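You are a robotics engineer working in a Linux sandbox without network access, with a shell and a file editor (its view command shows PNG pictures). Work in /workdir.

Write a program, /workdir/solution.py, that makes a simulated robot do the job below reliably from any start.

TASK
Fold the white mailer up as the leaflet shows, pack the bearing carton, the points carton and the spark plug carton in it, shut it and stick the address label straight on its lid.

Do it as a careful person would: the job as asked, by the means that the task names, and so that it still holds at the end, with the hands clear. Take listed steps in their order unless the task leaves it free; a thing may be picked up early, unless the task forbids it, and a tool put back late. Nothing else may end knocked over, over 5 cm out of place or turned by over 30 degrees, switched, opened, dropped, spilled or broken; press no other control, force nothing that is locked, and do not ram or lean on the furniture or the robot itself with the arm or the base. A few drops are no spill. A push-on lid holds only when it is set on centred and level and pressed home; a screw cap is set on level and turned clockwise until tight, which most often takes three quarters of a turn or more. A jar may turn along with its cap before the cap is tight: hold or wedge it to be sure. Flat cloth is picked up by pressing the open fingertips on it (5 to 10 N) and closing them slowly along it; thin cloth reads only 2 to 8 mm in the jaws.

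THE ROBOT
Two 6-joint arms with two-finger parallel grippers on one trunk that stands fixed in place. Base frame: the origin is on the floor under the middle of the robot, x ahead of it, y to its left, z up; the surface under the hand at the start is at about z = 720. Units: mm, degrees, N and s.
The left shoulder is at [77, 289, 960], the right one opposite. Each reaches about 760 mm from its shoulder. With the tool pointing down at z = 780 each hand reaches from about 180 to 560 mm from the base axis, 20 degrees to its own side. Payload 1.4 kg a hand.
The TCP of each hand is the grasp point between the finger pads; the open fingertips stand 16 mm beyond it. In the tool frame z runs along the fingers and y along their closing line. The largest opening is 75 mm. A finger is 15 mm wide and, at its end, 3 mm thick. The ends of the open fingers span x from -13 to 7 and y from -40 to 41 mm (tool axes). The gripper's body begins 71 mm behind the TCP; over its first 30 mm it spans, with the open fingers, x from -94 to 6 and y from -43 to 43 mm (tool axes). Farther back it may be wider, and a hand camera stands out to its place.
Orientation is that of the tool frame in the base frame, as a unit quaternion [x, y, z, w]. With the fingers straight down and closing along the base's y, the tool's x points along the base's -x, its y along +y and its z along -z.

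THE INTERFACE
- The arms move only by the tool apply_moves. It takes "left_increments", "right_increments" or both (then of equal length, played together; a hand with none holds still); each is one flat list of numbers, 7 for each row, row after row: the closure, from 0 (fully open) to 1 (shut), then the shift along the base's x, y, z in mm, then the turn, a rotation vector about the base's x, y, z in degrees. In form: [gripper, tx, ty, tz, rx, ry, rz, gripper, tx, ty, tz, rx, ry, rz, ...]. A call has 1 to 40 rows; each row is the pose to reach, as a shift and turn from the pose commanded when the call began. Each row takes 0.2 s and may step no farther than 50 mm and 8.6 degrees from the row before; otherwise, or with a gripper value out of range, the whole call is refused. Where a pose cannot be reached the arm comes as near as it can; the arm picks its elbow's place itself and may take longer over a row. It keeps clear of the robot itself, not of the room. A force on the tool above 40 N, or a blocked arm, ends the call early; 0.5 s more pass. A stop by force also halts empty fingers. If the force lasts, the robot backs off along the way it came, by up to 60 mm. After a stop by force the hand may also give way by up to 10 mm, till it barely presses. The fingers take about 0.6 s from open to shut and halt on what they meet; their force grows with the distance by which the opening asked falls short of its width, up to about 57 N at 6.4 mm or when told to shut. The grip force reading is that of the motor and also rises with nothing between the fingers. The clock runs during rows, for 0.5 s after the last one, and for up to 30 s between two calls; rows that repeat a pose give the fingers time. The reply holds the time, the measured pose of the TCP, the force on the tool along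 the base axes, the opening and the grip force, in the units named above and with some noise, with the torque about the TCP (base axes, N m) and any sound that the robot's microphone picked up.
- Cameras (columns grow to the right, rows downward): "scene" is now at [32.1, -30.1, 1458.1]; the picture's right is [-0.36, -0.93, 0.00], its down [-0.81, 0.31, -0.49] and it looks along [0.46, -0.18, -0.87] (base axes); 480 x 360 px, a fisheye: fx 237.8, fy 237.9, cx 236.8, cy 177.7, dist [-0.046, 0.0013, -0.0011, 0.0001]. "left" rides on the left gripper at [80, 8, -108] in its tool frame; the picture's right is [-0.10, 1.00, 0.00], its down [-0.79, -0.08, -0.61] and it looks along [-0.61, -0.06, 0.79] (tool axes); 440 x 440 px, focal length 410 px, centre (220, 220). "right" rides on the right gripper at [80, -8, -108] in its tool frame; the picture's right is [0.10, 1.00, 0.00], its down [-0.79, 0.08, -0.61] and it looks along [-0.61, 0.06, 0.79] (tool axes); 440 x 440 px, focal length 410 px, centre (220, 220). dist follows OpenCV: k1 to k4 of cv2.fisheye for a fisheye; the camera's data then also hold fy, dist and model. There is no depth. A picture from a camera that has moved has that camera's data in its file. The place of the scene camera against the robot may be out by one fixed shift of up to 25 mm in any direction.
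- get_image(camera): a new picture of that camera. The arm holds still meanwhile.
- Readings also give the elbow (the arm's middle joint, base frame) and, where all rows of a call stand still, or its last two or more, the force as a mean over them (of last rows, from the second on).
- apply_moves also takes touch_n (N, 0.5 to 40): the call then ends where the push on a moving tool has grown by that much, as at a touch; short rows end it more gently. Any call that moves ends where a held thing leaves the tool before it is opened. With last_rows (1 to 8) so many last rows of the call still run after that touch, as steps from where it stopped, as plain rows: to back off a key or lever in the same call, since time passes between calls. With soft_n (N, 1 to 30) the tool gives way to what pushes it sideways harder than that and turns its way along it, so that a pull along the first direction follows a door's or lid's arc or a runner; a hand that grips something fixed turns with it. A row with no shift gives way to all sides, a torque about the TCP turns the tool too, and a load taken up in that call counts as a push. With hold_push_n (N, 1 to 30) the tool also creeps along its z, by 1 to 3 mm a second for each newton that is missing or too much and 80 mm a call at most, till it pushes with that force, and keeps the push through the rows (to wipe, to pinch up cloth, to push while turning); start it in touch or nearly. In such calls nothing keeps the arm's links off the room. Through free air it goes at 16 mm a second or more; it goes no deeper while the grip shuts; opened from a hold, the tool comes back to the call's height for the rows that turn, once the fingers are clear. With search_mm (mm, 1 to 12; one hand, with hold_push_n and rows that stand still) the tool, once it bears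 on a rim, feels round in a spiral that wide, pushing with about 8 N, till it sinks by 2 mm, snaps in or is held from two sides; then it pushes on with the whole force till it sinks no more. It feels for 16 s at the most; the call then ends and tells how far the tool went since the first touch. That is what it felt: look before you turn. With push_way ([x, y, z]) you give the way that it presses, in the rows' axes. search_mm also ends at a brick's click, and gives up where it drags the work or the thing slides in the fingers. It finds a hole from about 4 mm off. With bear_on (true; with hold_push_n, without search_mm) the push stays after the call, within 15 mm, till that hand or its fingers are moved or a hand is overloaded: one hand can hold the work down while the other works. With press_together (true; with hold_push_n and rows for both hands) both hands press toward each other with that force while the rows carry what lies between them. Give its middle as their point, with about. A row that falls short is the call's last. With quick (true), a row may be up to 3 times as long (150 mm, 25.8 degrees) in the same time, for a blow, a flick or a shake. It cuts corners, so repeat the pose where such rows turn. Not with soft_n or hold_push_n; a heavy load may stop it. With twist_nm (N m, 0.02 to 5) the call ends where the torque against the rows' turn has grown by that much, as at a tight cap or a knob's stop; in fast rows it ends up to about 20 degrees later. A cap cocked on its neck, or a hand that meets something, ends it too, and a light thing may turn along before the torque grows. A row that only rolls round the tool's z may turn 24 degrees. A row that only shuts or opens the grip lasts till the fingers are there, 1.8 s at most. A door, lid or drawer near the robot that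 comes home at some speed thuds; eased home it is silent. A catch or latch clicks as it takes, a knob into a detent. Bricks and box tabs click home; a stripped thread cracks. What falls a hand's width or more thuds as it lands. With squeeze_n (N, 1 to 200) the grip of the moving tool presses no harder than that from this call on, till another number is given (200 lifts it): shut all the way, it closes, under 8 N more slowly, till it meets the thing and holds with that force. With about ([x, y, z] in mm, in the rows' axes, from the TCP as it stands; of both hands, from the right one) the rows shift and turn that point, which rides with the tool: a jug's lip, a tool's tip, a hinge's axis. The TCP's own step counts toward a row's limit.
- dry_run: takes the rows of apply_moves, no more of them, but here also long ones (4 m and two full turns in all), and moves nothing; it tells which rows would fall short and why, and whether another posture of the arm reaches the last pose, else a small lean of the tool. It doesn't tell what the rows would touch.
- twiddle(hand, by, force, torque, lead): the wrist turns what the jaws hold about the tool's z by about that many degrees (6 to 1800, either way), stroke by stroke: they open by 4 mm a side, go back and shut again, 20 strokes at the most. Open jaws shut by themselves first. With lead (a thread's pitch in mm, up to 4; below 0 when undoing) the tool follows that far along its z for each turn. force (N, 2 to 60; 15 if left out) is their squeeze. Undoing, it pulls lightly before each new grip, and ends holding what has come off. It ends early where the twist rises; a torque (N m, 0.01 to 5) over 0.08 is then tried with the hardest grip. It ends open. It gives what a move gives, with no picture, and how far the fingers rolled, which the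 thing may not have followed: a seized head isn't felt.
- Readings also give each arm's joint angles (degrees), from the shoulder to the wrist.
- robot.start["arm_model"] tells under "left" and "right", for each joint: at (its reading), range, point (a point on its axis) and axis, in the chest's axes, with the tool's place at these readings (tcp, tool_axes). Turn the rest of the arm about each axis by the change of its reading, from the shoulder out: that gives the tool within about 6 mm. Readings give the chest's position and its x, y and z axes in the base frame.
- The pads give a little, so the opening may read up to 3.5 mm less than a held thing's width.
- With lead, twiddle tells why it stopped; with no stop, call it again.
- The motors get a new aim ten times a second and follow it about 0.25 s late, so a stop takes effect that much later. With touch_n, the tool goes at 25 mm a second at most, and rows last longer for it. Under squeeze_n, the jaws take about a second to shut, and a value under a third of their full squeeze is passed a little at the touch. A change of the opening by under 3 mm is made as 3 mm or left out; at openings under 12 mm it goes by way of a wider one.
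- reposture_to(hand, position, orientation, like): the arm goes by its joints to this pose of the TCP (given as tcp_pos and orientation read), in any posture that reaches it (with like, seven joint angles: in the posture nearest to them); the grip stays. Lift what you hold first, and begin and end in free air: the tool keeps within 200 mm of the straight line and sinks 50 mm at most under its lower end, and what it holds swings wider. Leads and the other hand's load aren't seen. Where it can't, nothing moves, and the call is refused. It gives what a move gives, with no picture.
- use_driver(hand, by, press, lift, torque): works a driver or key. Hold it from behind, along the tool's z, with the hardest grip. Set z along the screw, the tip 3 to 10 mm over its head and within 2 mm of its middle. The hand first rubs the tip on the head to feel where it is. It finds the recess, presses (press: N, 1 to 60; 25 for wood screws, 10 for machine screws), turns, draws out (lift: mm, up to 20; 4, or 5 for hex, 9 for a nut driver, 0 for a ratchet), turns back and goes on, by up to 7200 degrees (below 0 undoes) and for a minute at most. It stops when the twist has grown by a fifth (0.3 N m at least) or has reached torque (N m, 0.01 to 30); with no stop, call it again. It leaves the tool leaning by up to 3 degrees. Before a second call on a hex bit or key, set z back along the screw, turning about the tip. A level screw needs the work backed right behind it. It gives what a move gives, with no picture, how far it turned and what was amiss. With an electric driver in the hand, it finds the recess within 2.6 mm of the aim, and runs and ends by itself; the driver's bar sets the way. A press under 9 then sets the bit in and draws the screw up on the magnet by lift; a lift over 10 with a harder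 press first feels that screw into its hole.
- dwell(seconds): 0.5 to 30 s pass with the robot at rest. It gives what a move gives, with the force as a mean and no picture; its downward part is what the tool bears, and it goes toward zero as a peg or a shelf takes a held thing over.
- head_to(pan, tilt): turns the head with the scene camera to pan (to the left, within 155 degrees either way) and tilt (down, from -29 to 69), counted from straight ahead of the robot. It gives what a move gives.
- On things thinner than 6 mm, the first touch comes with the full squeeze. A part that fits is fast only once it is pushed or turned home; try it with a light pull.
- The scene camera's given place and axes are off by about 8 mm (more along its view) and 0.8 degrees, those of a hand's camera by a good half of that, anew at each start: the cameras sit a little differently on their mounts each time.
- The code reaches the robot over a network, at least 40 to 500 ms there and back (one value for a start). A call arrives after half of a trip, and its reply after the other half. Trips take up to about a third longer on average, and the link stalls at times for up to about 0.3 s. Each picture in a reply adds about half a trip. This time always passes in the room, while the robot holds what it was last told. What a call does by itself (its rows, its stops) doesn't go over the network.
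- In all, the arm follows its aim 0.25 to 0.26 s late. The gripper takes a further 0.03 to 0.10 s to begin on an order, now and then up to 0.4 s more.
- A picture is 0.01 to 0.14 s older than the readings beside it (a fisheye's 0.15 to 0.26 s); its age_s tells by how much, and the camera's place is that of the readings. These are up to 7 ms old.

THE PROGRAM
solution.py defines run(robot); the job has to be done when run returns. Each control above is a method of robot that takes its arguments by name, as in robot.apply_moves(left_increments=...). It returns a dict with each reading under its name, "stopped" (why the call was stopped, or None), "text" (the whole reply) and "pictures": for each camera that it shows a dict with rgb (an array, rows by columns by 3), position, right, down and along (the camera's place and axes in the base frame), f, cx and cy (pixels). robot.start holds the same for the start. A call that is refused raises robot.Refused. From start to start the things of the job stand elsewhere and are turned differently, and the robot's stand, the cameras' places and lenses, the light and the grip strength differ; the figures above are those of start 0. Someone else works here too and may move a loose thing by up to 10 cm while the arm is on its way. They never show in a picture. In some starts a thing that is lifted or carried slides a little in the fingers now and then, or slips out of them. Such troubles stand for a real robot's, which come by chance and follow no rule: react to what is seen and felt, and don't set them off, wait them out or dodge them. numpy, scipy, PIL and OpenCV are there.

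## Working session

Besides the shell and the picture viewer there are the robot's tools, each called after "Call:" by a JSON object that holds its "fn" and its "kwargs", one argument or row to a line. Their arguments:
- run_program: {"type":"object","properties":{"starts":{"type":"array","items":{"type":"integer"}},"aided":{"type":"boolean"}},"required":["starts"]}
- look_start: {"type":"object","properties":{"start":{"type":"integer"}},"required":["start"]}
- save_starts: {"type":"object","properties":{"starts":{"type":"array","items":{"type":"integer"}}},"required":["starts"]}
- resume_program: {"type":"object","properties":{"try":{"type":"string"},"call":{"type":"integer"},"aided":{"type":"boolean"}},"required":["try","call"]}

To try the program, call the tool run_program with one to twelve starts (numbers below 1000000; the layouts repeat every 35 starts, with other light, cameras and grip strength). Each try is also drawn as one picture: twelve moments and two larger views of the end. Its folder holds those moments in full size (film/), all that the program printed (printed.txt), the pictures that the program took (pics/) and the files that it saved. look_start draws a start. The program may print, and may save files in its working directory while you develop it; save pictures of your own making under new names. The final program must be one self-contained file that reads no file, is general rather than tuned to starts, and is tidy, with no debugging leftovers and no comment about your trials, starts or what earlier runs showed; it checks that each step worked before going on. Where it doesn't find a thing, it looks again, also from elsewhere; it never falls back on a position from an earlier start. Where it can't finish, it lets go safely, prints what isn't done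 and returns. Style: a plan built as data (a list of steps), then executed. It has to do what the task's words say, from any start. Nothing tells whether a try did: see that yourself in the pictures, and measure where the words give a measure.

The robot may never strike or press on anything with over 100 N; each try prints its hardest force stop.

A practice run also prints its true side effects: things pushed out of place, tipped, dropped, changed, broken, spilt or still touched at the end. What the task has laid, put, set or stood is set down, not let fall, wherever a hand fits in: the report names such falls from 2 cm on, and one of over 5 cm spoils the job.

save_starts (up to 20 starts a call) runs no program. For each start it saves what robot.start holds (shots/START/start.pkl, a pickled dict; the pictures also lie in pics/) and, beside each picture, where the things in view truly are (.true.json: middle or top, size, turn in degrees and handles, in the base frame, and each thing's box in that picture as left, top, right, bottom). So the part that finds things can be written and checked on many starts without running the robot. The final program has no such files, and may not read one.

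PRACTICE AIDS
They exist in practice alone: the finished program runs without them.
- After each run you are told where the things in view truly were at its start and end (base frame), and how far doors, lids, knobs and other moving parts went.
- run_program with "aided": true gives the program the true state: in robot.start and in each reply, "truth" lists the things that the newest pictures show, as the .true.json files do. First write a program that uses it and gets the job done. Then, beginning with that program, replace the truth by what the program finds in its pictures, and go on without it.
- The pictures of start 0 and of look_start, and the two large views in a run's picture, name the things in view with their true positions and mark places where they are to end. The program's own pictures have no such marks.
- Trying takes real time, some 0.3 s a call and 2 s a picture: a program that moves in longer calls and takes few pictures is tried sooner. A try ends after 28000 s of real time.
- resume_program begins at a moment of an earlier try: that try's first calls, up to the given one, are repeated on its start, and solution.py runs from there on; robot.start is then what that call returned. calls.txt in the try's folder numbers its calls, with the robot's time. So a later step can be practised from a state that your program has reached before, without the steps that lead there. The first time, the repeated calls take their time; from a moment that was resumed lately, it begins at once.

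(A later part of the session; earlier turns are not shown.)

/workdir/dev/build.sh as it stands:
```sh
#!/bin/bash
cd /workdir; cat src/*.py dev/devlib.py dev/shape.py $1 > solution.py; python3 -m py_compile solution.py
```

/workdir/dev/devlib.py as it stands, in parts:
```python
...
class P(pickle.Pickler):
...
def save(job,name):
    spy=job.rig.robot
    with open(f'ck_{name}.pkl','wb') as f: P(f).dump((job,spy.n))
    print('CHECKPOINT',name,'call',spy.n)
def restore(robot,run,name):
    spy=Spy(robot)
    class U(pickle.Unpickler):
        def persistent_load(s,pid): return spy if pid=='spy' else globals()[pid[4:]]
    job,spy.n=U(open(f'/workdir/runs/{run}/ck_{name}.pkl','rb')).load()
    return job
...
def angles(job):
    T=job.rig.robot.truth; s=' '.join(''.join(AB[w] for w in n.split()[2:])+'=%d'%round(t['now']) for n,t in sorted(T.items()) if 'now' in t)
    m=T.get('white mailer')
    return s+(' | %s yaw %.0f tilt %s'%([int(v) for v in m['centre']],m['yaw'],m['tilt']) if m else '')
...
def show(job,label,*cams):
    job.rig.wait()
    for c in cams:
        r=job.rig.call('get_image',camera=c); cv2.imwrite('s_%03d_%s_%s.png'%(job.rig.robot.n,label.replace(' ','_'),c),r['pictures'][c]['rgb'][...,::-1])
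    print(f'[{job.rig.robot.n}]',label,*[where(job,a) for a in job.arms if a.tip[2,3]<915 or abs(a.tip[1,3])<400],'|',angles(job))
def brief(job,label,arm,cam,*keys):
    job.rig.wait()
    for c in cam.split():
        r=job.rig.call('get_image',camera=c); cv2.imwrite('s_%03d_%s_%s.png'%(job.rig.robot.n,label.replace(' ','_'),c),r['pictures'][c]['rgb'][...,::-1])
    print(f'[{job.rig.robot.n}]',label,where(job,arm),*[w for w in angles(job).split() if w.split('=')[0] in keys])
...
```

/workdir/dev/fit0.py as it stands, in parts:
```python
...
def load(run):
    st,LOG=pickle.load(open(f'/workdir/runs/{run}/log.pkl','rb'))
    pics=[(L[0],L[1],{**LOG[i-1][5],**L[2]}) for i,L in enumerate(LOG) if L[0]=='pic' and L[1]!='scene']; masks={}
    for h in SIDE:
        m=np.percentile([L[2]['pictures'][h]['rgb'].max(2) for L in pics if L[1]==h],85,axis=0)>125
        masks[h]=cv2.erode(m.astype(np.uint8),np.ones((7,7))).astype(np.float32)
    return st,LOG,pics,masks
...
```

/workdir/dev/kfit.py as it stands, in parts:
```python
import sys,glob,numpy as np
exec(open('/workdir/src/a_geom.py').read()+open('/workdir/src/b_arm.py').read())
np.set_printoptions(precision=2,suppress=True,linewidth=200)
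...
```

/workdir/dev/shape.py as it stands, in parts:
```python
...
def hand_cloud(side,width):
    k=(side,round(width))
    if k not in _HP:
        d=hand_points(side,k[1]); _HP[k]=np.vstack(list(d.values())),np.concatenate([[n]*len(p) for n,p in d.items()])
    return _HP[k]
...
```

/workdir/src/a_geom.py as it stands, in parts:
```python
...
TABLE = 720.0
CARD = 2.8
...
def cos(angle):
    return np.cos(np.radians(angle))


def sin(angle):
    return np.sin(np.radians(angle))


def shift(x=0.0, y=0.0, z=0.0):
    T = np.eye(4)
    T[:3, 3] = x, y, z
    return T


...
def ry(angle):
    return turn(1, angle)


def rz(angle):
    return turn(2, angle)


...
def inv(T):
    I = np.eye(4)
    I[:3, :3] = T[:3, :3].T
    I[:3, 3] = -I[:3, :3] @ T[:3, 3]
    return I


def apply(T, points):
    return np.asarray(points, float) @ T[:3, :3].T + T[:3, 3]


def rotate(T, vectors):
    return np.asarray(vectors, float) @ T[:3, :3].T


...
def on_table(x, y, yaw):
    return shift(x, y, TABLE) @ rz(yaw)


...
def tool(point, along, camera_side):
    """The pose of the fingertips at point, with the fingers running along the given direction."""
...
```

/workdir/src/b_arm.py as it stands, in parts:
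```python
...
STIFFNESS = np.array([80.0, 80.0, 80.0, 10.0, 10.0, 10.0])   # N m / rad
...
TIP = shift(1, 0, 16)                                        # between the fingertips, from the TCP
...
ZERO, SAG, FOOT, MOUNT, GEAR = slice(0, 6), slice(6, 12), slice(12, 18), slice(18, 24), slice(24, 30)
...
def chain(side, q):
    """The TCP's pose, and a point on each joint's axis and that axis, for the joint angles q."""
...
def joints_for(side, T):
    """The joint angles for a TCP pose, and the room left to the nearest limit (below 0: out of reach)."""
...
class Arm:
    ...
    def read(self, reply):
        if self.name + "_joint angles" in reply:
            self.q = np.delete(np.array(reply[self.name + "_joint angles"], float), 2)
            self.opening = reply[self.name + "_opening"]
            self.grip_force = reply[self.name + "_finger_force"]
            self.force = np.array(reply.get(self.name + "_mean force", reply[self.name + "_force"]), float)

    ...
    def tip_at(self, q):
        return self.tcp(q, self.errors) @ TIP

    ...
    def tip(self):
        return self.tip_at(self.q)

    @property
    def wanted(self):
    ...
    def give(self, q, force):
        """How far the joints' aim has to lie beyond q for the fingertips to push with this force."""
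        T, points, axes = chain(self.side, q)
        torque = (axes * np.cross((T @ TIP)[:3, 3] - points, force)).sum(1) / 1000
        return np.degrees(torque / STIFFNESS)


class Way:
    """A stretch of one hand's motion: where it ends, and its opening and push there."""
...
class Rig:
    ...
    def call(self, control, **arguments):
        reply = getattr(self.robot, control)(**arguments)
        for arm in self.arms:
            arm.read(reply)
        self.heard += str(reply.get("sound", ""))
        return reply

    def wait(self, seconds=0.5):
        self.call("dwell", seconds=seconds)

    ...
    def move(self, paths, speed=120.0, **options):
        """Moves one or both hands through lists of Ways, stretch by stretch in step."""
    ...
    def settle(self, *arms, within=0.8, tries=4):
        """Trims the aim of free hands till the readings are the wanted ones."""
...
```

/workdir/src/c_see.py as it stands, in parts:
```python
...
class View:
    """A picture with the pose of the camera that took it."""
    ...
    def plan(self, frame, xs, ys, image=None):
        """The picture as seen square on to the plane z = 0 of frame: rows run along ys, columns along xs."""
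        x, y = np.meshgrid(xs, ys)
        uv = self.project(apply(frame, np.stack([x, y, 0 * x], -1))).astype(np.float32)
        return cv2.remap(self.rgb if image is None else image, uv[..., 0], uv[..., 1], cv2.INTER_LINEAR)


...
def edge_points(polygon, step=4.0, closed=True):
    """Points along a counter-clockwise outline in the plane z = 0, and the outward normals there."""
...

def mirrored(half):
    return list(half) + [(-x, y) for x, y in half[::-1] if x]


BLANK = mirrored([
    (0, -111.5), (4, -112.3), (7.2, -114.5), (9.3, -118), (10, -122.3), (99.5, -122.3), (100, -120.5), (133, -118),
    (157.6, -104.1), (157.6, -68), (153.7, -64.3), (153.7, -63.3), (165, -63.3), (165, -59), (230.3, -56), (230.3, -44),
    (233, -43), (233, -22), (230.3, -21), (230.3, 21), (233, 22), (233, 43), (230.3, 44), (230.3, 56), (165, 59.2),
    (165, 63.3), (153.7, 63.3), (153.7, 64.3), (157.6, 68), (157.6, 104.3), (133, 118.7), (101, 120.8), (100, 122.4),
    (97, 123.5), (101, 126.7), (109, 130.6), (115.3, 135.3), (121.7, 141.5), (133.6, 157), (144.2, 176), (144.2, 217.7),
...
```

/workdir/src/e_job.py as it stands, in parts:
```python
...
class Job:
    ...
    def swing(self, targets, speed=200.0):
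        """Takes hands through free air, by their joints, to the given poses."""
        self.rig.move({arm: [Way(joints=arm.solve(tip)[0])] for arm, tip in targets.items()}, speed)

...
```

```bash
cd /workdir && cat > dev/plans.py <<'EOF'
import sys,json,pickle,glob
exec(''.join(open(f).read() for f in sorted(glob.glob('/workdir/src/[abc]_*.py'))))
ims=[]
xs=np.arange(1000,49,-3.5); ys=np.arange(600,-601,-3.5)
px=lambda p:np.c_[(600-p[:,1])/3.5,(1000-p[:,0])/3.5].round().astype(np.int32)
for n in range(int(sys.argv[1]),int(sys.argv[2])):
    s=pickle.load(open(f'shots/{n}/start.pkl','rb')); v=View(s['pictures']['scene'])
    im=np.ascontiguousarray(v.plan(shift(z=TABLE),xs,ys).transpose(1,0,2)[...,::-1]).astype(np.uint8)
    T={}
    for c in ('scene','left','right'):
        for t in json.load(open(f'shots/{n}/pics/000_{c}.true.json'))['things']: T[t['name']]=t
    for k,t in T.items():
        if k=='white mailer': cv2.polylines(im,[px(apply(on_table(*t['centre'][:2],t['yaw']),np.c_[BLANK,np.zeros(len(BLANK))]))],True,(255,0,255),1)
        elif 'carton' in k or 'label' in k:
            a,b=np.array(t['size'][:2])/2; cv2.polylines(im,[px(apply(on_table(*t['centre'][:2],t['yaw']),[(a,b,0),(-a,b,0),(-a,-b,0),(a,-b,0)]))],True,(0,255,255),1)
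    cv2.polylines(im,[px(apply(on_table(420,0,-90),np.c_[BLANK,np.zeros(len(BLANK))]))],True,(255,255,0),1)
    cv2.putText(im,str(n),(3,18),0,.7,(0,255,255),2); ims.append(im)
ims+=[0*ims[0]]*(-len(ims)%5)
cv2.imwrite('v/a.png',np.vstack([np.hstack(ims[i:i+5]) for i in range(0,len(ims),5)]))
EOF
python3 dev/plans.py 0 20 && cp v/a.png v/b.png && python3 dev/plans.py 20 35
```

```text
(no output)
```

View /workdir/v/b.png

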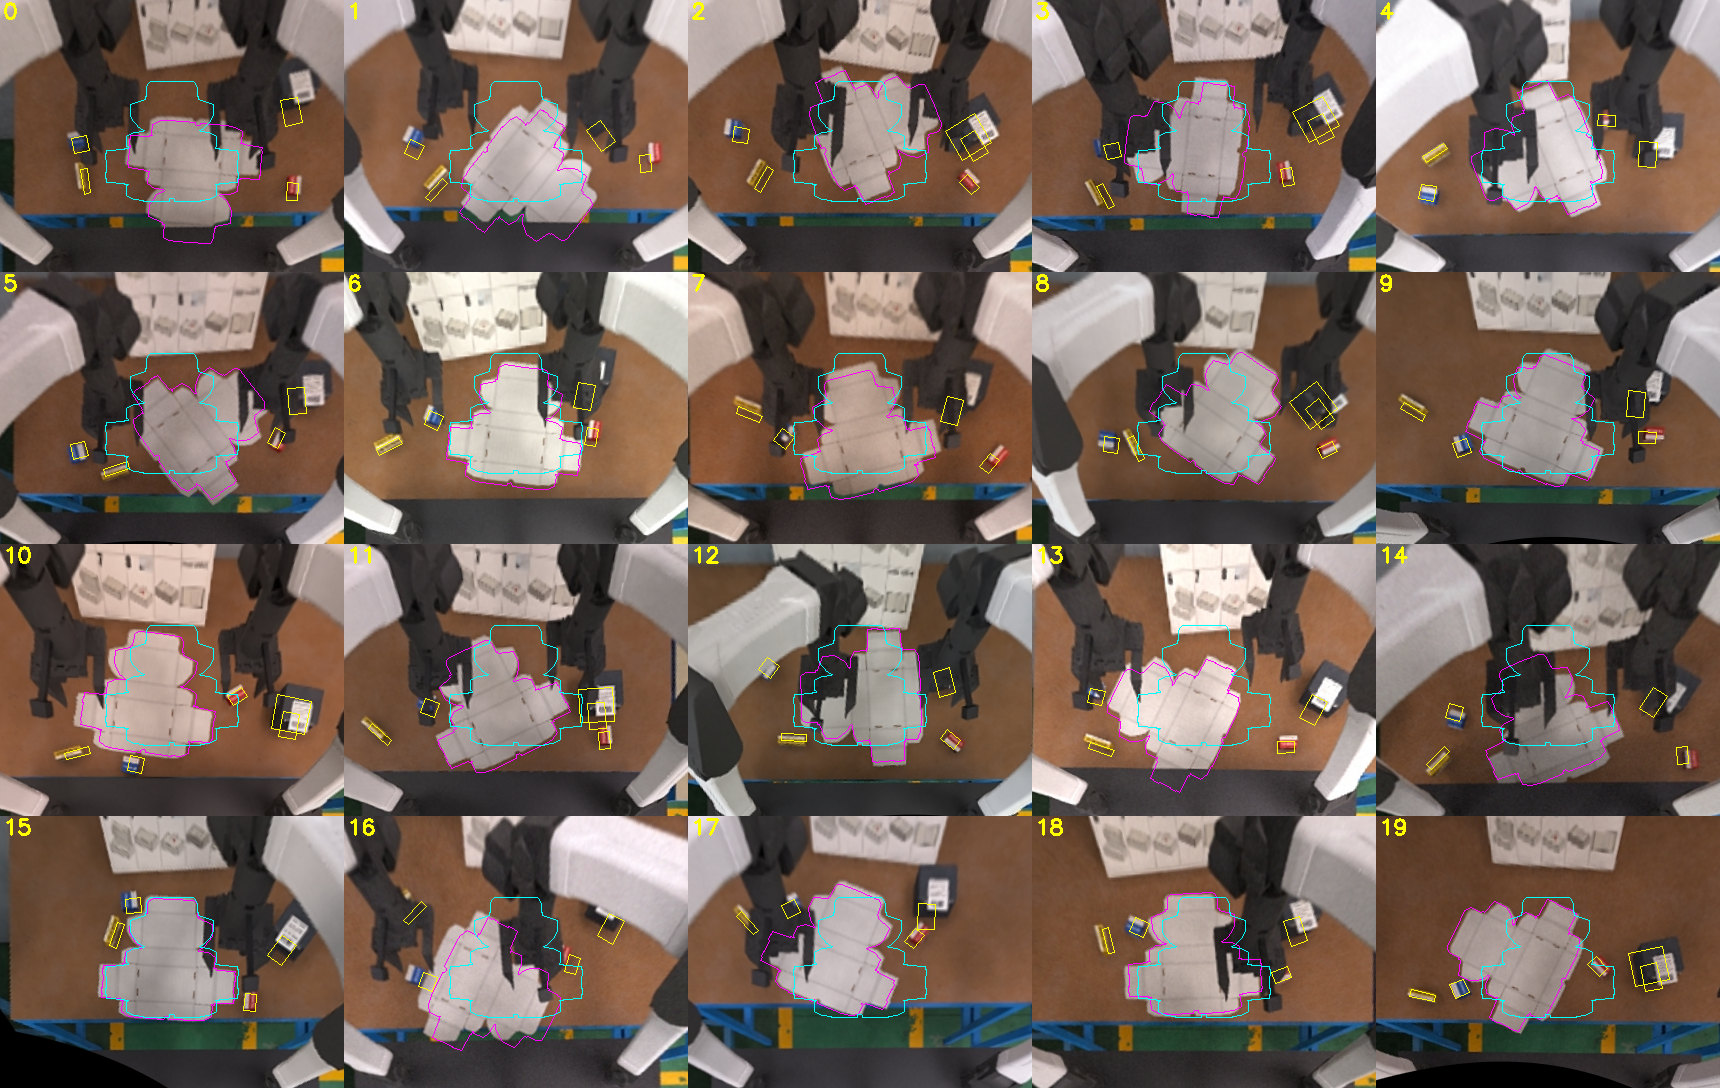

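View /workdir/v/a.png

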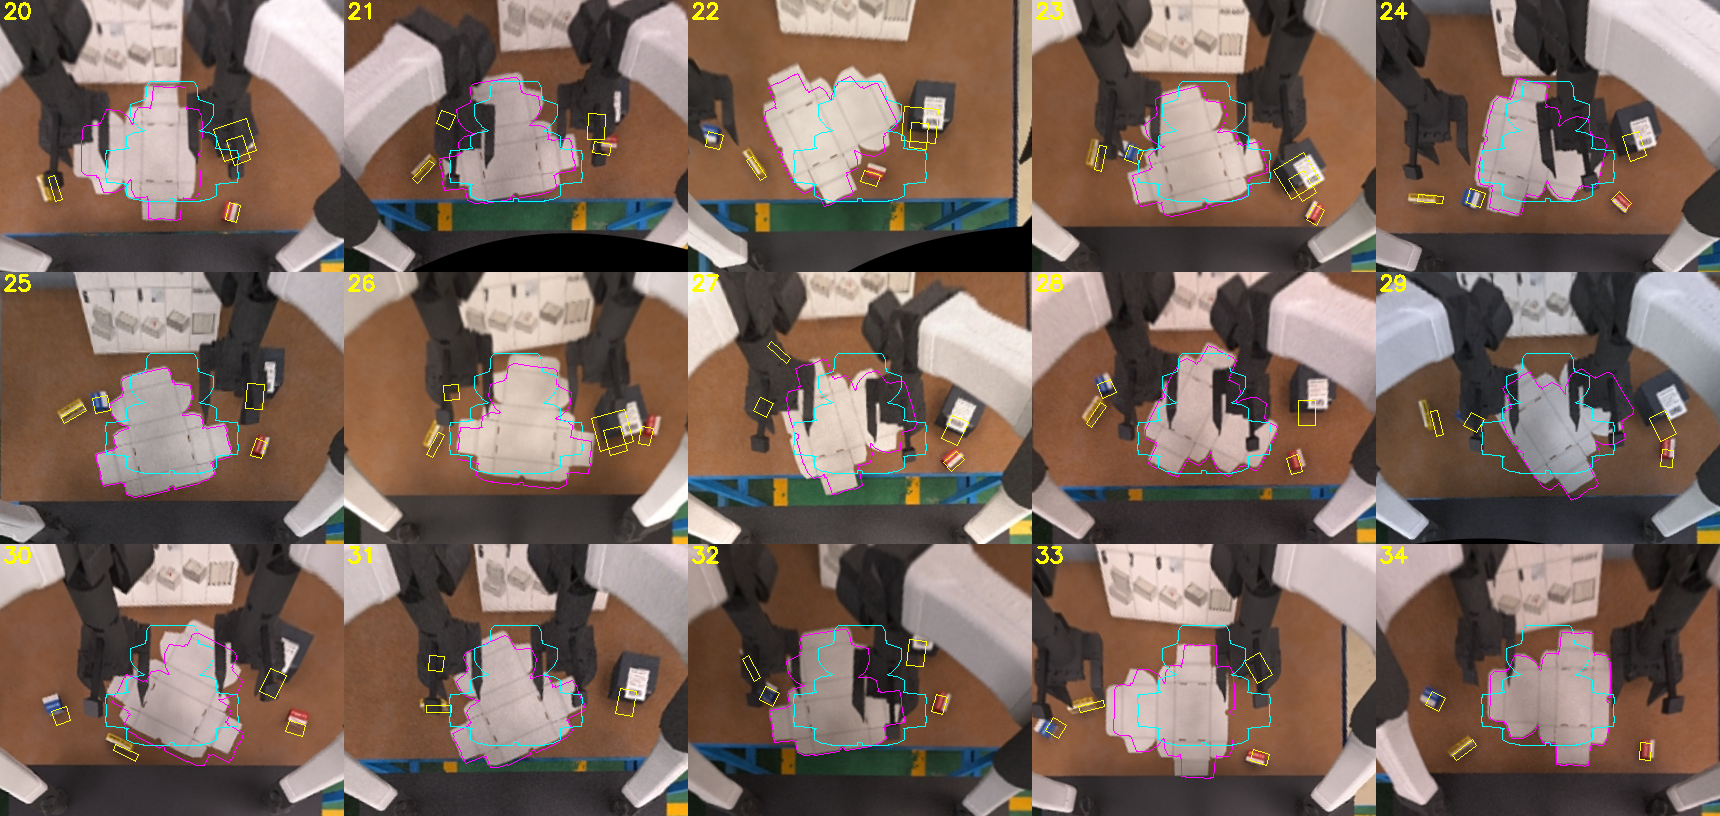

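```bash
cd /workdir && cat > dev/x.py <<'EOF'
def run(robot):
    job=restore(robot,'020_start18','hold')
    rig,L,R,B=job.rig,job.left,job.right,job.frame
    K=('LfE',)
    def t(x,z,a=8,w=30):
        T=B@tool((x,-88,z),(sin(a),0,-cos(a)),(0,-1,0)); s=np.sign((inv(B)@T)[0,1]); return T@shift(0,s*(w/2+2),0)
    def ang():
        rig.wait(); rig.call('get_image',camera='left'); return rig.robot.truth['white mailer left front ear']['now']
    arc=lambda a,r=58:t(-99.8-r*cos(a),1+r*sin(a)-min(a/10,3),8+a/4)
    job.swing({L:t(-170,60)}); rig.move({L:[Way(t(-165,10),width=30)]}); rig.settle(L)
    rig.move({L:[t(-165,0),t(-152,0)]},20)
    rig.move({L:[Way(t(-156,0),push=rotate(B,(4,0,0))),arc(10),arc(20),Way(arc(30),push=rotate(B,(3,0,0))),arc(45),Way(arc(60),push=rotate(B,(1.5,0,0)))]},25)
    rig.move({L:[Way(t(-165,40,30),push=(0,0,0)),Way(t(-165,20,45,-4),width=0)]},40)
    arc=lambda a,r=45:t(-99.8-r*cos(a)-3*sin(a),1.4+r*sin(a)-3*cos(a),45-max(a-90,0)/4,-4)
    for top,dw in ((105,0),(105,0),(105,0),(105,10),(105,30),(105,60),(105,120),(140,0),(140,30)):
        rig.move({L:[arc(a) for a in range(20,top+1,5)]},100); a1=ang()
        for _ in range(0,dw,30): rig.wait(min(dw,30))
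        rig.move({L:[arc(a) for a in range(top-5,19,-10)]},100); print(top,dw,a1,'->',ang())
    for _ in range(4): rig.wait(30)
    print('later',ang())
    # reverse: push it back open from the inside
    back=lambda a,r=45:t(-99.8-r*cos(a)+3*sin(a),1.4+r*sin(a)+3*cos(a),0,-4)
    rig.move({L:[t(-150,80,20,-4),t(-70,80,0,-4),back(125)]},100)
    for low in (70,55,40,20):
        rig.move({L:[back(a) for a in range(120,low-1,-5)]},100); a1=ang()
        rig.move({L:[back(a) for a in range(low,126,10)]},100); print('rev',low,a1,'->',ang())
EOF
dev/build.sh dev/x.py
```

```text
(no output)
```

Call:
{"fn": "resume_program", "kwargs": {
  "try": "020_start18",
  "call": 78,
  "aided": true
}}

```text
start 18: the program ran to its end; ended at 694 s after 107 calls; force stops 0; side effects: pk mailer is still touched; picture: runs/024_start18/film.png
truly, at the start (base frame, mm): white mailer middle [434.0, 31.0, 721.0], turned -88.0 degrees; bearing carton middle [612.0, 225.0, 729.0], turned 66.0 degrees; white mailer inside top [438.0, 31.0, 723.0], turned -88.0 degrees; points carton middle [446.0, -271.0, 730.0], turned -70.0 degrees; spark plug carton middle [565.0, 334.0, 732.0], turned -166.0 degrees; address label middle [598.0, -321.0, 795.0], turned -72.0 degrees; white mailer right front ear middle [347.0, -100.0, 721.0], turned to -0.0 degrees (shut 90.0, open 0.0); white mailer front wall middle [342.0, 28.0, 721.0], turned to 0.0 degrees (shut 90.0, open 0.0); white mailer right outer wall middle [438.0, -103.0, 721.0], turned to 0.0 degrees (shut 90.0, open 0.0); white mailer right wall top middle [439.0, -137.0, 721.0], turned to 0.0 degrees (shut 90.0, open 0.0); white mailer right inner wall middle [440.0, -171.0, 721.0], turned to 0.0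 degrees (shut 90.0, open 0.0); white mailer left front ear middle [339.0, 155.0, 721.0], turned to -0.0 degrees (shut 90.0, open 0.0); white mailer right back ear middle [529.0, -94.0, 721.0], turned to 0.0 degrees (shut 90.0, open 0.0); white mailer left inner wall middle [428.0, 232.0, 721.0], turned to 0.0 degrees (shut 90.0, open 0.0); white mailer back wall middle [526.0, 33.0, 721.0], turned to -0.0 degrees (shut 90.0, open 0.0); white mailer left outer wall middle [430.0, 164.0, 721.0], turned to 0.0 degrees (shut 90.0, open 0.0)
truly, at the end (base frame, mm): white mailer middle [435.0, 30.0, 721.0], turned -88.0 degrees; bearing carton middle [612.0, 225.0, 729.0], turned 66.0 degrees; white mailer inside top [439.0, 30.0, 723.0], turned -88.0 degrees; spark plug carton middle [565.0, 334.0, 732.0], turned -166.0 degrees; white mailer left front ear middle [340.0, 147.0, 741.0], turned to 44.2 degrees (shut 90.0, open 0.0); white mailer back wall middle [527.0, 34.0, 721.0], turned to 0.0 degrees (shut 90.0, open 0.0); white mailer front wall middle [343.0, 27.0, 721.0], turned to -0.0 degrees (shut 90.0, open 0.0); white mailer right outer wall middle [439.0, -104.0, 721.0], turned to 0.0 degrees (shut 90.0, open 0.0); white mailer left outer wall middle [430.0, 164.0, 721.0], turned to 0.0 degrees (shut 90.0, open 0.0); white mailer right back ear middle [530.0, -94.0, 721.0], turned to 0.0 degrees (shut 90.0, open 0.0); white mailer left wall top middle [429.0, 198.0, 722.0], turned to -0.0 degrees (shut 90.0, open 0.0); white mailer right front ear middle [349.0, -100.0, 721.0], turned to 0.0 degrees (shut 90.0, open 0.0); white mailer left inner wall middle [427.0, 231.0, 722.0], turned to 0.0 degrees (shut 90.0, open 0.0); white mailer left back ear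 middle [521.0, 161.0, 721.0], turned to 0.0 degrees (shut 90.0, open 0.0); white mailer lid middle [617.0, 37.0, 721.0], turned to -0.0 degrees (shut 90.0, open 0.0); white mailer right inner wall middle [442.0, -171.0, 722.0], turned to 0.0 degrees (shut 90.0, open 0.0)
truly, parts that move: white mailer right front ear turns from 90 (shut) to 0 (open) degrees: -0 at the start, -0 to -0 on the way, 0 at the end; white mailer front wall turns from 90 (shut) to 0 (open) degrees: 0 at the start, 0 to 0.2 on the way, -0 at the end; white mailer right outer wall turns from 90 (shut) to 0 (open) degrees: 0 at the start, 0 to 0 on the way, 0 at the end; white mailer right wall top turns from 90 (shut) to 0 (open) degrees: 0 at the start, 0 to 0 on the way, -0 at the end; white mailer right inner wall turns from 90 (shut) to 0 (open) degrees: 0 at the start, 0 to 0 on the way, 0 at the end; white mailer left front ear turns from 90 (shut) to 0 (open) degrees: -0 at the start, -0 to 138.5 on the way, 44.2 at the end; white mailer right back ear turns from 90 (shut) to 0 (open) degrees: 0 at the start, 0 to 0 on the way, 0 at the end; white mailer left inner wall turns from 90 (shut) to 0 (open) degrees: 0 at the start, 0 to 0 on the way, 0 at the end
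105 0 101.5 -> 53.9
105 0 102.7 -> 57.3
105 0 102.6 -> 58.6
105 10 102.8 -> 60.2
105 30 101.9 -> 60.2
105 60 102.5 -> 60.7
105 120 101.6 -> 60.7
140 0 135.6 -> 75.0
140 30 136.9 -> 82.5
later 82.4
rev 70 67.7 -> 67.7
rev 55 52.2 -> 66.2
rev 40 39.3 -> 62.2
rev 20 20.8 -> 44.2
```

```bash
cd /workdir && cat > src/b_box.py <<'EOF'
# ---------------------------------------------------------------- the mailer

def mirrored(half):
    return list(half) + [(-x, y) for x, y in half[::-1] if x]


def flipped(outline, sx=1, sy=1):
    return [(sx * x, sy * y) for x, y in outline[::sx * sy]]


def list_panels():
    """Each panel of the flat blank: its parent, a point of its crease, the way it runs from there, its outline."""
    panels = {
        "floor": (None, None, None, mirrored([(103.3, -61.5), (103.3, 61.5)])),
        "front": ("floor", (0, -61.5), (0, -1), mirrored(
            [(0, -111.5), (4, -112.3), (7.2, -114.5), (9.3, -118), (10, -122.3), (99.8, -122.3), (99.8, -61.5)])),
        "back": ("floor", (0, 61.5), (0, 1), mirrored([(99.8, 61.5), (99.8, 122.4)])),
        "lid": ("back", (0, 122.4), (0, 1), mirrored([(92, 122.4), (92, 242.4)])),
        "tuck": ("lid", (0, 242.4), (0, 1), mirrored(
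            [(87.8, 242.4), (87.8, 277), (86.3, 283.5), (82, 290), (76, 294.8), (68, 297.3)]))}
    ear = [(99.8, 64.3), (153.7, 64.3), (157.6, 68), (157.6, 104.2), (133, 118.4), (99.8, 120.7)]
    for side, s in (("left", -1), ("right", 1)):
        for name, parent, x, outline in (
                ("front ear", "front", 99.8, flipped(ear, 1, -1)), ("back ear", "back", 99.8, ear),
                ("outer", "floor", 103.3, [(103.3, -63.3), (164.3, -63.3), (164.3, 63.3), (103.3, 63.3)]),
                ("top", side + " outer", 164.3, [(164.3, -59), (171.1, -59), (171.1, 59), (164.3, 59)]),
                ("inner", side + " top", 171.1, [(171.1, -59), (230.3, -56), (230.3, 56), (171.1, 59)]),
                ("wing", "lid", 92, [(92, 123.5), (97, 123.5), (101, 126.7), (109, 130.6), (115.3, 135.3), (121.7, 141.5),
                                     (133.6, 157), (144.2, 176), (144.2, 217.7), (92, 235.8)])):
            panels[side + " " + name] = parent, (s * x, 0), (s, 0), flipped(outline, s)
    return panels


PANELS = list_panels()


def fold(name, angle):
    """How folding a panel's crease moves the panel, in the flat blank's frame."""
    _, point, way, _ = PANELS[name]
    crease = shift(*point, CARD / 2) @ rz(np.degrees(np.arctan2(way[1], way[0])))
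    return crease @ ry(-angle) @ inv(crease)


def folded(name, angles):
    """The pose that takes a panel's points from the flat blank to their place with the creases at these angles."""
    parent = PANELS[name][0]
    return np.eye(4) if parent is None else folded(parent, angles) @ fold(name, angles.get(name, 0.0))


EOF
python3 - <<'EOF'
s=open('/workdir/src/c_see.py').read()
s=s.replace('''def mirrored(half):
    return list(half) + [(-x, y) for x, y in half[::-1] if x]


''','')
open('/workdir/src/c_see.py','w').write(s)
s=open('/workdir/src/b_arm.py').read()
s=s.replace('''        return np.degrees(torque / STIFFNESS)
''','''        return np.degrees(torque / STIFFNESS) + self.errors[SAG] * torque
''')
s=s.replace('''        return self.tip_at(self.q)

''','''        torque = np.radians(self.aim - self.lead - self.q) * STIFFNESS
        return self.tip_at(self.q - self.errors[SAG] * torque)

''',1)
open('/workdir/src/b_arm.py','w').write(s)
EOF
cat >> dev/shape.py <<'EOF'
def _panelpts(name,step=3):
    o=np.array(PANELS[name][3]); lo,hi=o.min(0),o.max(0)
    g=np.array([(x,y) for x in np.arange(lo[0],hi[0],step) for y in np.arange(lo[1],hi[1],step) if cv2.pointPolygonTest(o.astype(np.float32),(float(x),float(y)),False)>=0])
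    g=np.vstack([g,edge_points(o,2)[0][:,:2]]); return np.c_[g,np.full(len(g),CARD/2)]
_PP={}
def clearances(side,tip,width,ang,B,skip=(),near=12):
    """hand (tip pose in the base frame) against panels, table, deck"""
    if not _PP: _PP.update({n:_panelpts(n) for n in PANELS})
    p,names=hand_cloud(side,width); p=apply(tip@inv(TIP),p); tree=cKDTree(apply(inv(B),p)); out=[]
    for n in PANELS:
        if n in skip: continue
        d,i=tree.query(apply(folded(n,ang),_PP[n]),distance_upper_bound=near+2); j=d.argmin()
        if d[j]<near:
            along=-apply(inv(tip),p[i[j]])[2]
            if not(along<20 and abs(folded(n,ang)[2,2])>0.999): out.append('%s:%s@%.0f=%.0f'%(n,names[i[j]],along,d[j]-1.4))
    body=p[apply(inv(tip),p)[:,2]<-30]
    if body[:,2].min()<TABLE+near: out.append('table=%.0f'%(body[:,2].min()-TABLE))
    q,room=joints_for(side,tip@inv(TIP)); P=chain(side,q)[1]
    if room<10: out.append('ROOM=%.0f q=%s'%(room,q.round()))
    if (P[4][0]<205 and P[4][2]<975) or ((p[:,0]<165)&(p[:,2]>800)&(p[:,2]<920)).any(): out.append('DECK')
    return out
EOF
cat > dev/x.py <<'EOF'
def finger(T,toward,width):
    return T@shift(0,-np.sign(T[:3,1]@toward)*(width/2+2),0)
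def run(robot):
    job=restore(robot,'008_start18','cal')
    rig,L,R,B=job.rig,job.left,job.right,job.frame
    hold=lambda z:B@tool((35,62,z),(-sin(35),0,-cos(35)),(1,0,0))
    def t(y,z,a=8,w=24): return B@finger(tool((-25,y,z),(0.15,sin(a),-cos(a)),(-1,0,0)),(0,-1,0),w)
    job.swing({R:hold(100),L:t(-130,80)}); rig.move({R:[Way(hold(15),width=75)],L:[Way(t(-130,10),width=24)]}); rig.settle(R,L)
    rig.move({R:[hold(6),Way(push=(0,0,-20))]},25); brief(job,'hold',R,'')
    K=('fW','yaw')
    arc=lambda a,r=61:t(-61.5-r*cos(a),0.5+r*sin(a)-min(a/10,3),8+a/6)
    rig.move({L:[t(-129,0),t(-116,0)]},20)
    rig.move({L:[Way(t(-120,0),push=rotate(B,(0,4,0)))]},25);brief(job,'push',L,'left',*K)
    rig.move({L:[arc(10),arc(20),Way(arc(30),push=rotate(B,(0,4,0)))]},25); brief(job,'30',L,'left',*K)
    rig.move({L:[arc(45),Way(arc(60),push=rotate(B,(0,3,0))),arc(75)]},25); brief(job,'75',L,'left',*K)
    def p(a,r=48):
        y,z=-61.5-r*cos(a)-3*sin(a),1.4+r*sin(a)-3*cos(a); return B@tool((-40,y,z),(0.5,0.45-max(a-90,0)/200,-1),(-1,0,0))
    rig.move({L:[Way(p(20,62),push=(0,0,0)),Way(width=0)]},40); brief(job,'off',L,'left',*K)
    rig.move({L:[Way(p(a),push=rotate(B,np.array((0,sin(a),cos(a)))*min(max(a-40,0)/30,3))) for a in range(20,141,10)]},60); rig.wait(10); brief(job,'140',L,'left scene',*K); print(angles(job))
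    rig.move({L:[Way(p(a),push=(0,0,0)) for a in range(130,49,-10)]},60); brief(job,'back',L,'left',*K)
    rig.move({L:[shift(0,0,80)@p(50)],R:[Way(push=(0,0,0)),hold(100)]}); print(angles(job))
    save(job,'F')
EOF
dev/build.sh dev/x.py
```

```text
(no output)
```

Call:
{"fn": "resume_program", "kwargs": {
  "try": "008_start18",
  "call": 66,
  "aided": true
}}

```text
start 18: the program ran to its end; ended at 201 s after 34 calls; force stops 0; side effects: none; picture: runs/025_start18/film.png
truly, at the start (base frame, mm): white mailer middle [434.0, 31.0, 721.0], turned -88.0 degrees; bearing carton middle [612.0, 225.0, 729.0], turned 66.0 degrees; white mailer inside top [438.0, 31.0, 723.0], turned -88.0 degrees; points carton middle [446.0, -271.0, 730.0], turned -70.0 degrees; spark plug carton middle [565.0, 334.0, 732.0], turned -166.0 degrees; address label middle [598.0, -321.0, 795.0], turned -72.0 degrees; white mailer right front ear middle [347.0, -100.0, 721.0], turned to -0.0 degrees (shut 90.0, open 0.0); white mailer front wall middle [342.0, 28.0, 721.0], turned to 0.0 degrees (shut 90.0, open 0.0); white mailer right outer wall middle [438.0, -103.0, 721.0], turned to 0.0 degrees (shut 90.0, open 0.0); white mailer right wall top middle [439.0, -137.0, 721.0], turned to 0.0 degrees (shut 90.0, open 0.0); white mailer right inner wall middle [440.0, -171.0, 721.0], turned to 0.0 degrees (shut 90.0, open 0.0); white mailer left front ear middle [339.0, 155.0, 721.0], turned to -0.0 degrees (shut 90.0, open 0.0); white mailer right back ear middle [529.0, -94.0, 721.0], turned to 0.0 degrees (shut 90.0, open 0.0); white mailer left inner wall middle [428.0, 232.0, 721.0], turned to 0.0 degrees (shut 90.0, open 0.0); white mailer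 back wall middle [526.0, 33.0, 721.0], turned to -0.0 degrees (shut 90.0, open 0.0); white mailer left outer wall middle [430.0, 164.0, 721.0], turned to 0.0 degrees (shut 90.0, open 0.0)
truly, at the end (base frame, mm): white mailer middle [434.0, 31.0, 722.0], turned -88.0 degrees; bearing carton middle [612.0, 225.0, 729.0], turned 66.0 degrees; white mailer inside top [438.0, 31.0, 723.0], turned -88.0 degrees; points carton middle [446.0, -271.0, 730.0], turned -70.0 degrees; spark plug carton middle [565.0, 334.0, 732.0], turned -166.0 degrees; address label middle [598.0, -321.0, 795.0], turned -72.0 degrees; white mailer back wall middle [526.0, 33.0, 722.0], turned to -0.0 degrees (shut 90.0, open 0.0); white mailer front wall middle [342.0, 28.0, 722.0], turned to 0.8 degrees (shut 90.0, open 0.0); white mailer right back ear middle [529.0, -94.0, 722.0], turned to 0.0 degrees (shut 90.0, open 0.0); white mailer left front ear middle [339.0, 155.0, 722.0], turned to -0.0 degrees (shut 90.0, open 0.0); white mailer right outer wall middle [438.0, -103.0, 722.0], turned to 0.0 degrees (shut 90.0, open 0.0); white mailer lid middle [616.0, 36.0, 722.0], turned to 0.0 degrees (shut 90.0, open 0.0); white mailer right lid wing middle [621.0, -78.0, 722.0], turned to 0.0 degrees (shut 90.0, open 0.0); white mailer right wall top middle [439.0, -137.0, 722.0], turned to -0.0 degrees (shut 90.0, open 0.0); white mailer left outer wall middle [430.0, 164.0, 722.0], turned to -0.0 degrees (shut 90.0, open 0.0); white mailer right inner wall middle [440.0, -171.0, 722.0], turned to -0.0 degrees (shut 90.0, open 0.0)
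truly, parts that move: white mailer right front ear turns from 90 (shut) to 0 (open) degrees: -0 at the start, -0 to -0 on the way, -0 at the end; white mailer front wall turns from 90 (shut) to 0 (open) degrees: 0 at the start, 0 to 0.8 on the way, 0.8 at the end; white mailer right outer wall turns from 90 (shut) to 0 (open) degrees: 0 at the start, 0 to 0 on the way, 0 at the end; white mailer right wall top turns from 90 (shut) to 0 (open) degrees: 0 at the start, 0 to 0 on the way, -0 at the end; white mailer right inner wall turns from 90 (shut) to 0 (open) degrees: 0 at the start, 0 to 0 on the way, -0 at the end; white mailer left front ear turns from 90 (shut) to 0 (open) degrees: -0 at the start, -0 to -0 on the way, -0 at the end; white mailer right back ear turns from 90 (shut) to 0 (open) degrees: 0 at the start, 0 to 0 on the way, 0 at the end; white mailer left inner wall turns from 90 (shut) to 0 (open) degrees: 0 at the start, 0 to 0 on the way, -0 at the end
[78] hold r [29.3 59.   4.6] F[-1.3  0.8 21.3] w75
[82] push l [ -25.6 -113.4    0.9] F[ 1.  -3.4 -1.1] w25 fW=0 yaw
[85] 30 l [-21.7 -75.3  40.8] F[ 1.4  1.1 -0.6] w24 fW=1 yaw
[88] 75 l [-21.9 -44.8  69.9] F[ 0.4 -0.  -0.9] w24 fW=1 yaw
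[91] off l [ -44.  -124.7   15.5] F[-0.1  0.1  1.1] w0 fW=1 yaw
[96] 140 l [-44.  -16.8  33.8] F[-0.5 -1.4  0.4] w0 fW=1 yaw
bW=0 fW=1 LbE=0 LfE=0 LinW=0 LoutW=0 lid=0 RbE=0 RinW=0 Rlidwing=0 RoutW=0 RWtop=0 | [434, 31, 721] yaw -88 tilt 0
[99] back l [-44.4 -98.3  33. ] F[-0.1  0.1  1.1] w0 fW=1 yaw
bW=0 fW=1 LbE=0 LfE=0 LoutW=0 lid=0 RbE=0 RinW=0 Rlidwing=0 RoutW=0 RWtop=0 | [434, 31, 722] yaw -88 tilt 0
CHECKPOINT F call 100
```

```bash
cd /workdir; ls; ls src dev runs; wc -l src/* dev/*.py; cat dev/build.sh
```

```text
__pycache__
dev
pics
runs
shots
solution.py
src
start0
v
dev:
build.sh
cam.py
devlib.py
fit0.py
kfit.py
kin.py
plans.py
shape.py
sheet.py
x.py
x0.py
x1.py
x2.py
x3.py

runs:
002_start1
004_start19
005_start19
006_start18
006_start25
007_start18
008_start18
009_start18
010_start18
011_start18
012_start18
013_start18
014_start18
015_start18
016_start18
017_start18
018_start18
019_start18
020_start18
021_start18
022_start18
023_start18
024_start18
025_start18

src:
a_geom.py
b_arm.py
b_box.py
c_see.py
d_cal.py
e_job.py
  121 src/a_geom.py
  224 src/b_arm.py
   49 src/b_box.py
  157 src/c_see.py
   73 src/d_cal.py
   77 src/e_job.py
   17 dev/cam.py
   62 dev/devlib.py
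   71 dev/fit0.py
   12 dev/kfit.py
   40 dev/kin.py
   19 dev/plans.py
   48 dev/shape.py
   16 dev/sheet.py
   22 dev/x.py
   34 dev/x0.py
   22 dev/x1.py
   38 dev/x2.py
   26 dev/x3.py
 1128 total
#!/bin/bash
cd /workdir; cat src/*.py dev/devlib.py dev/shape.py $1 > solution.py; python3 -m py_compile solution.py
```

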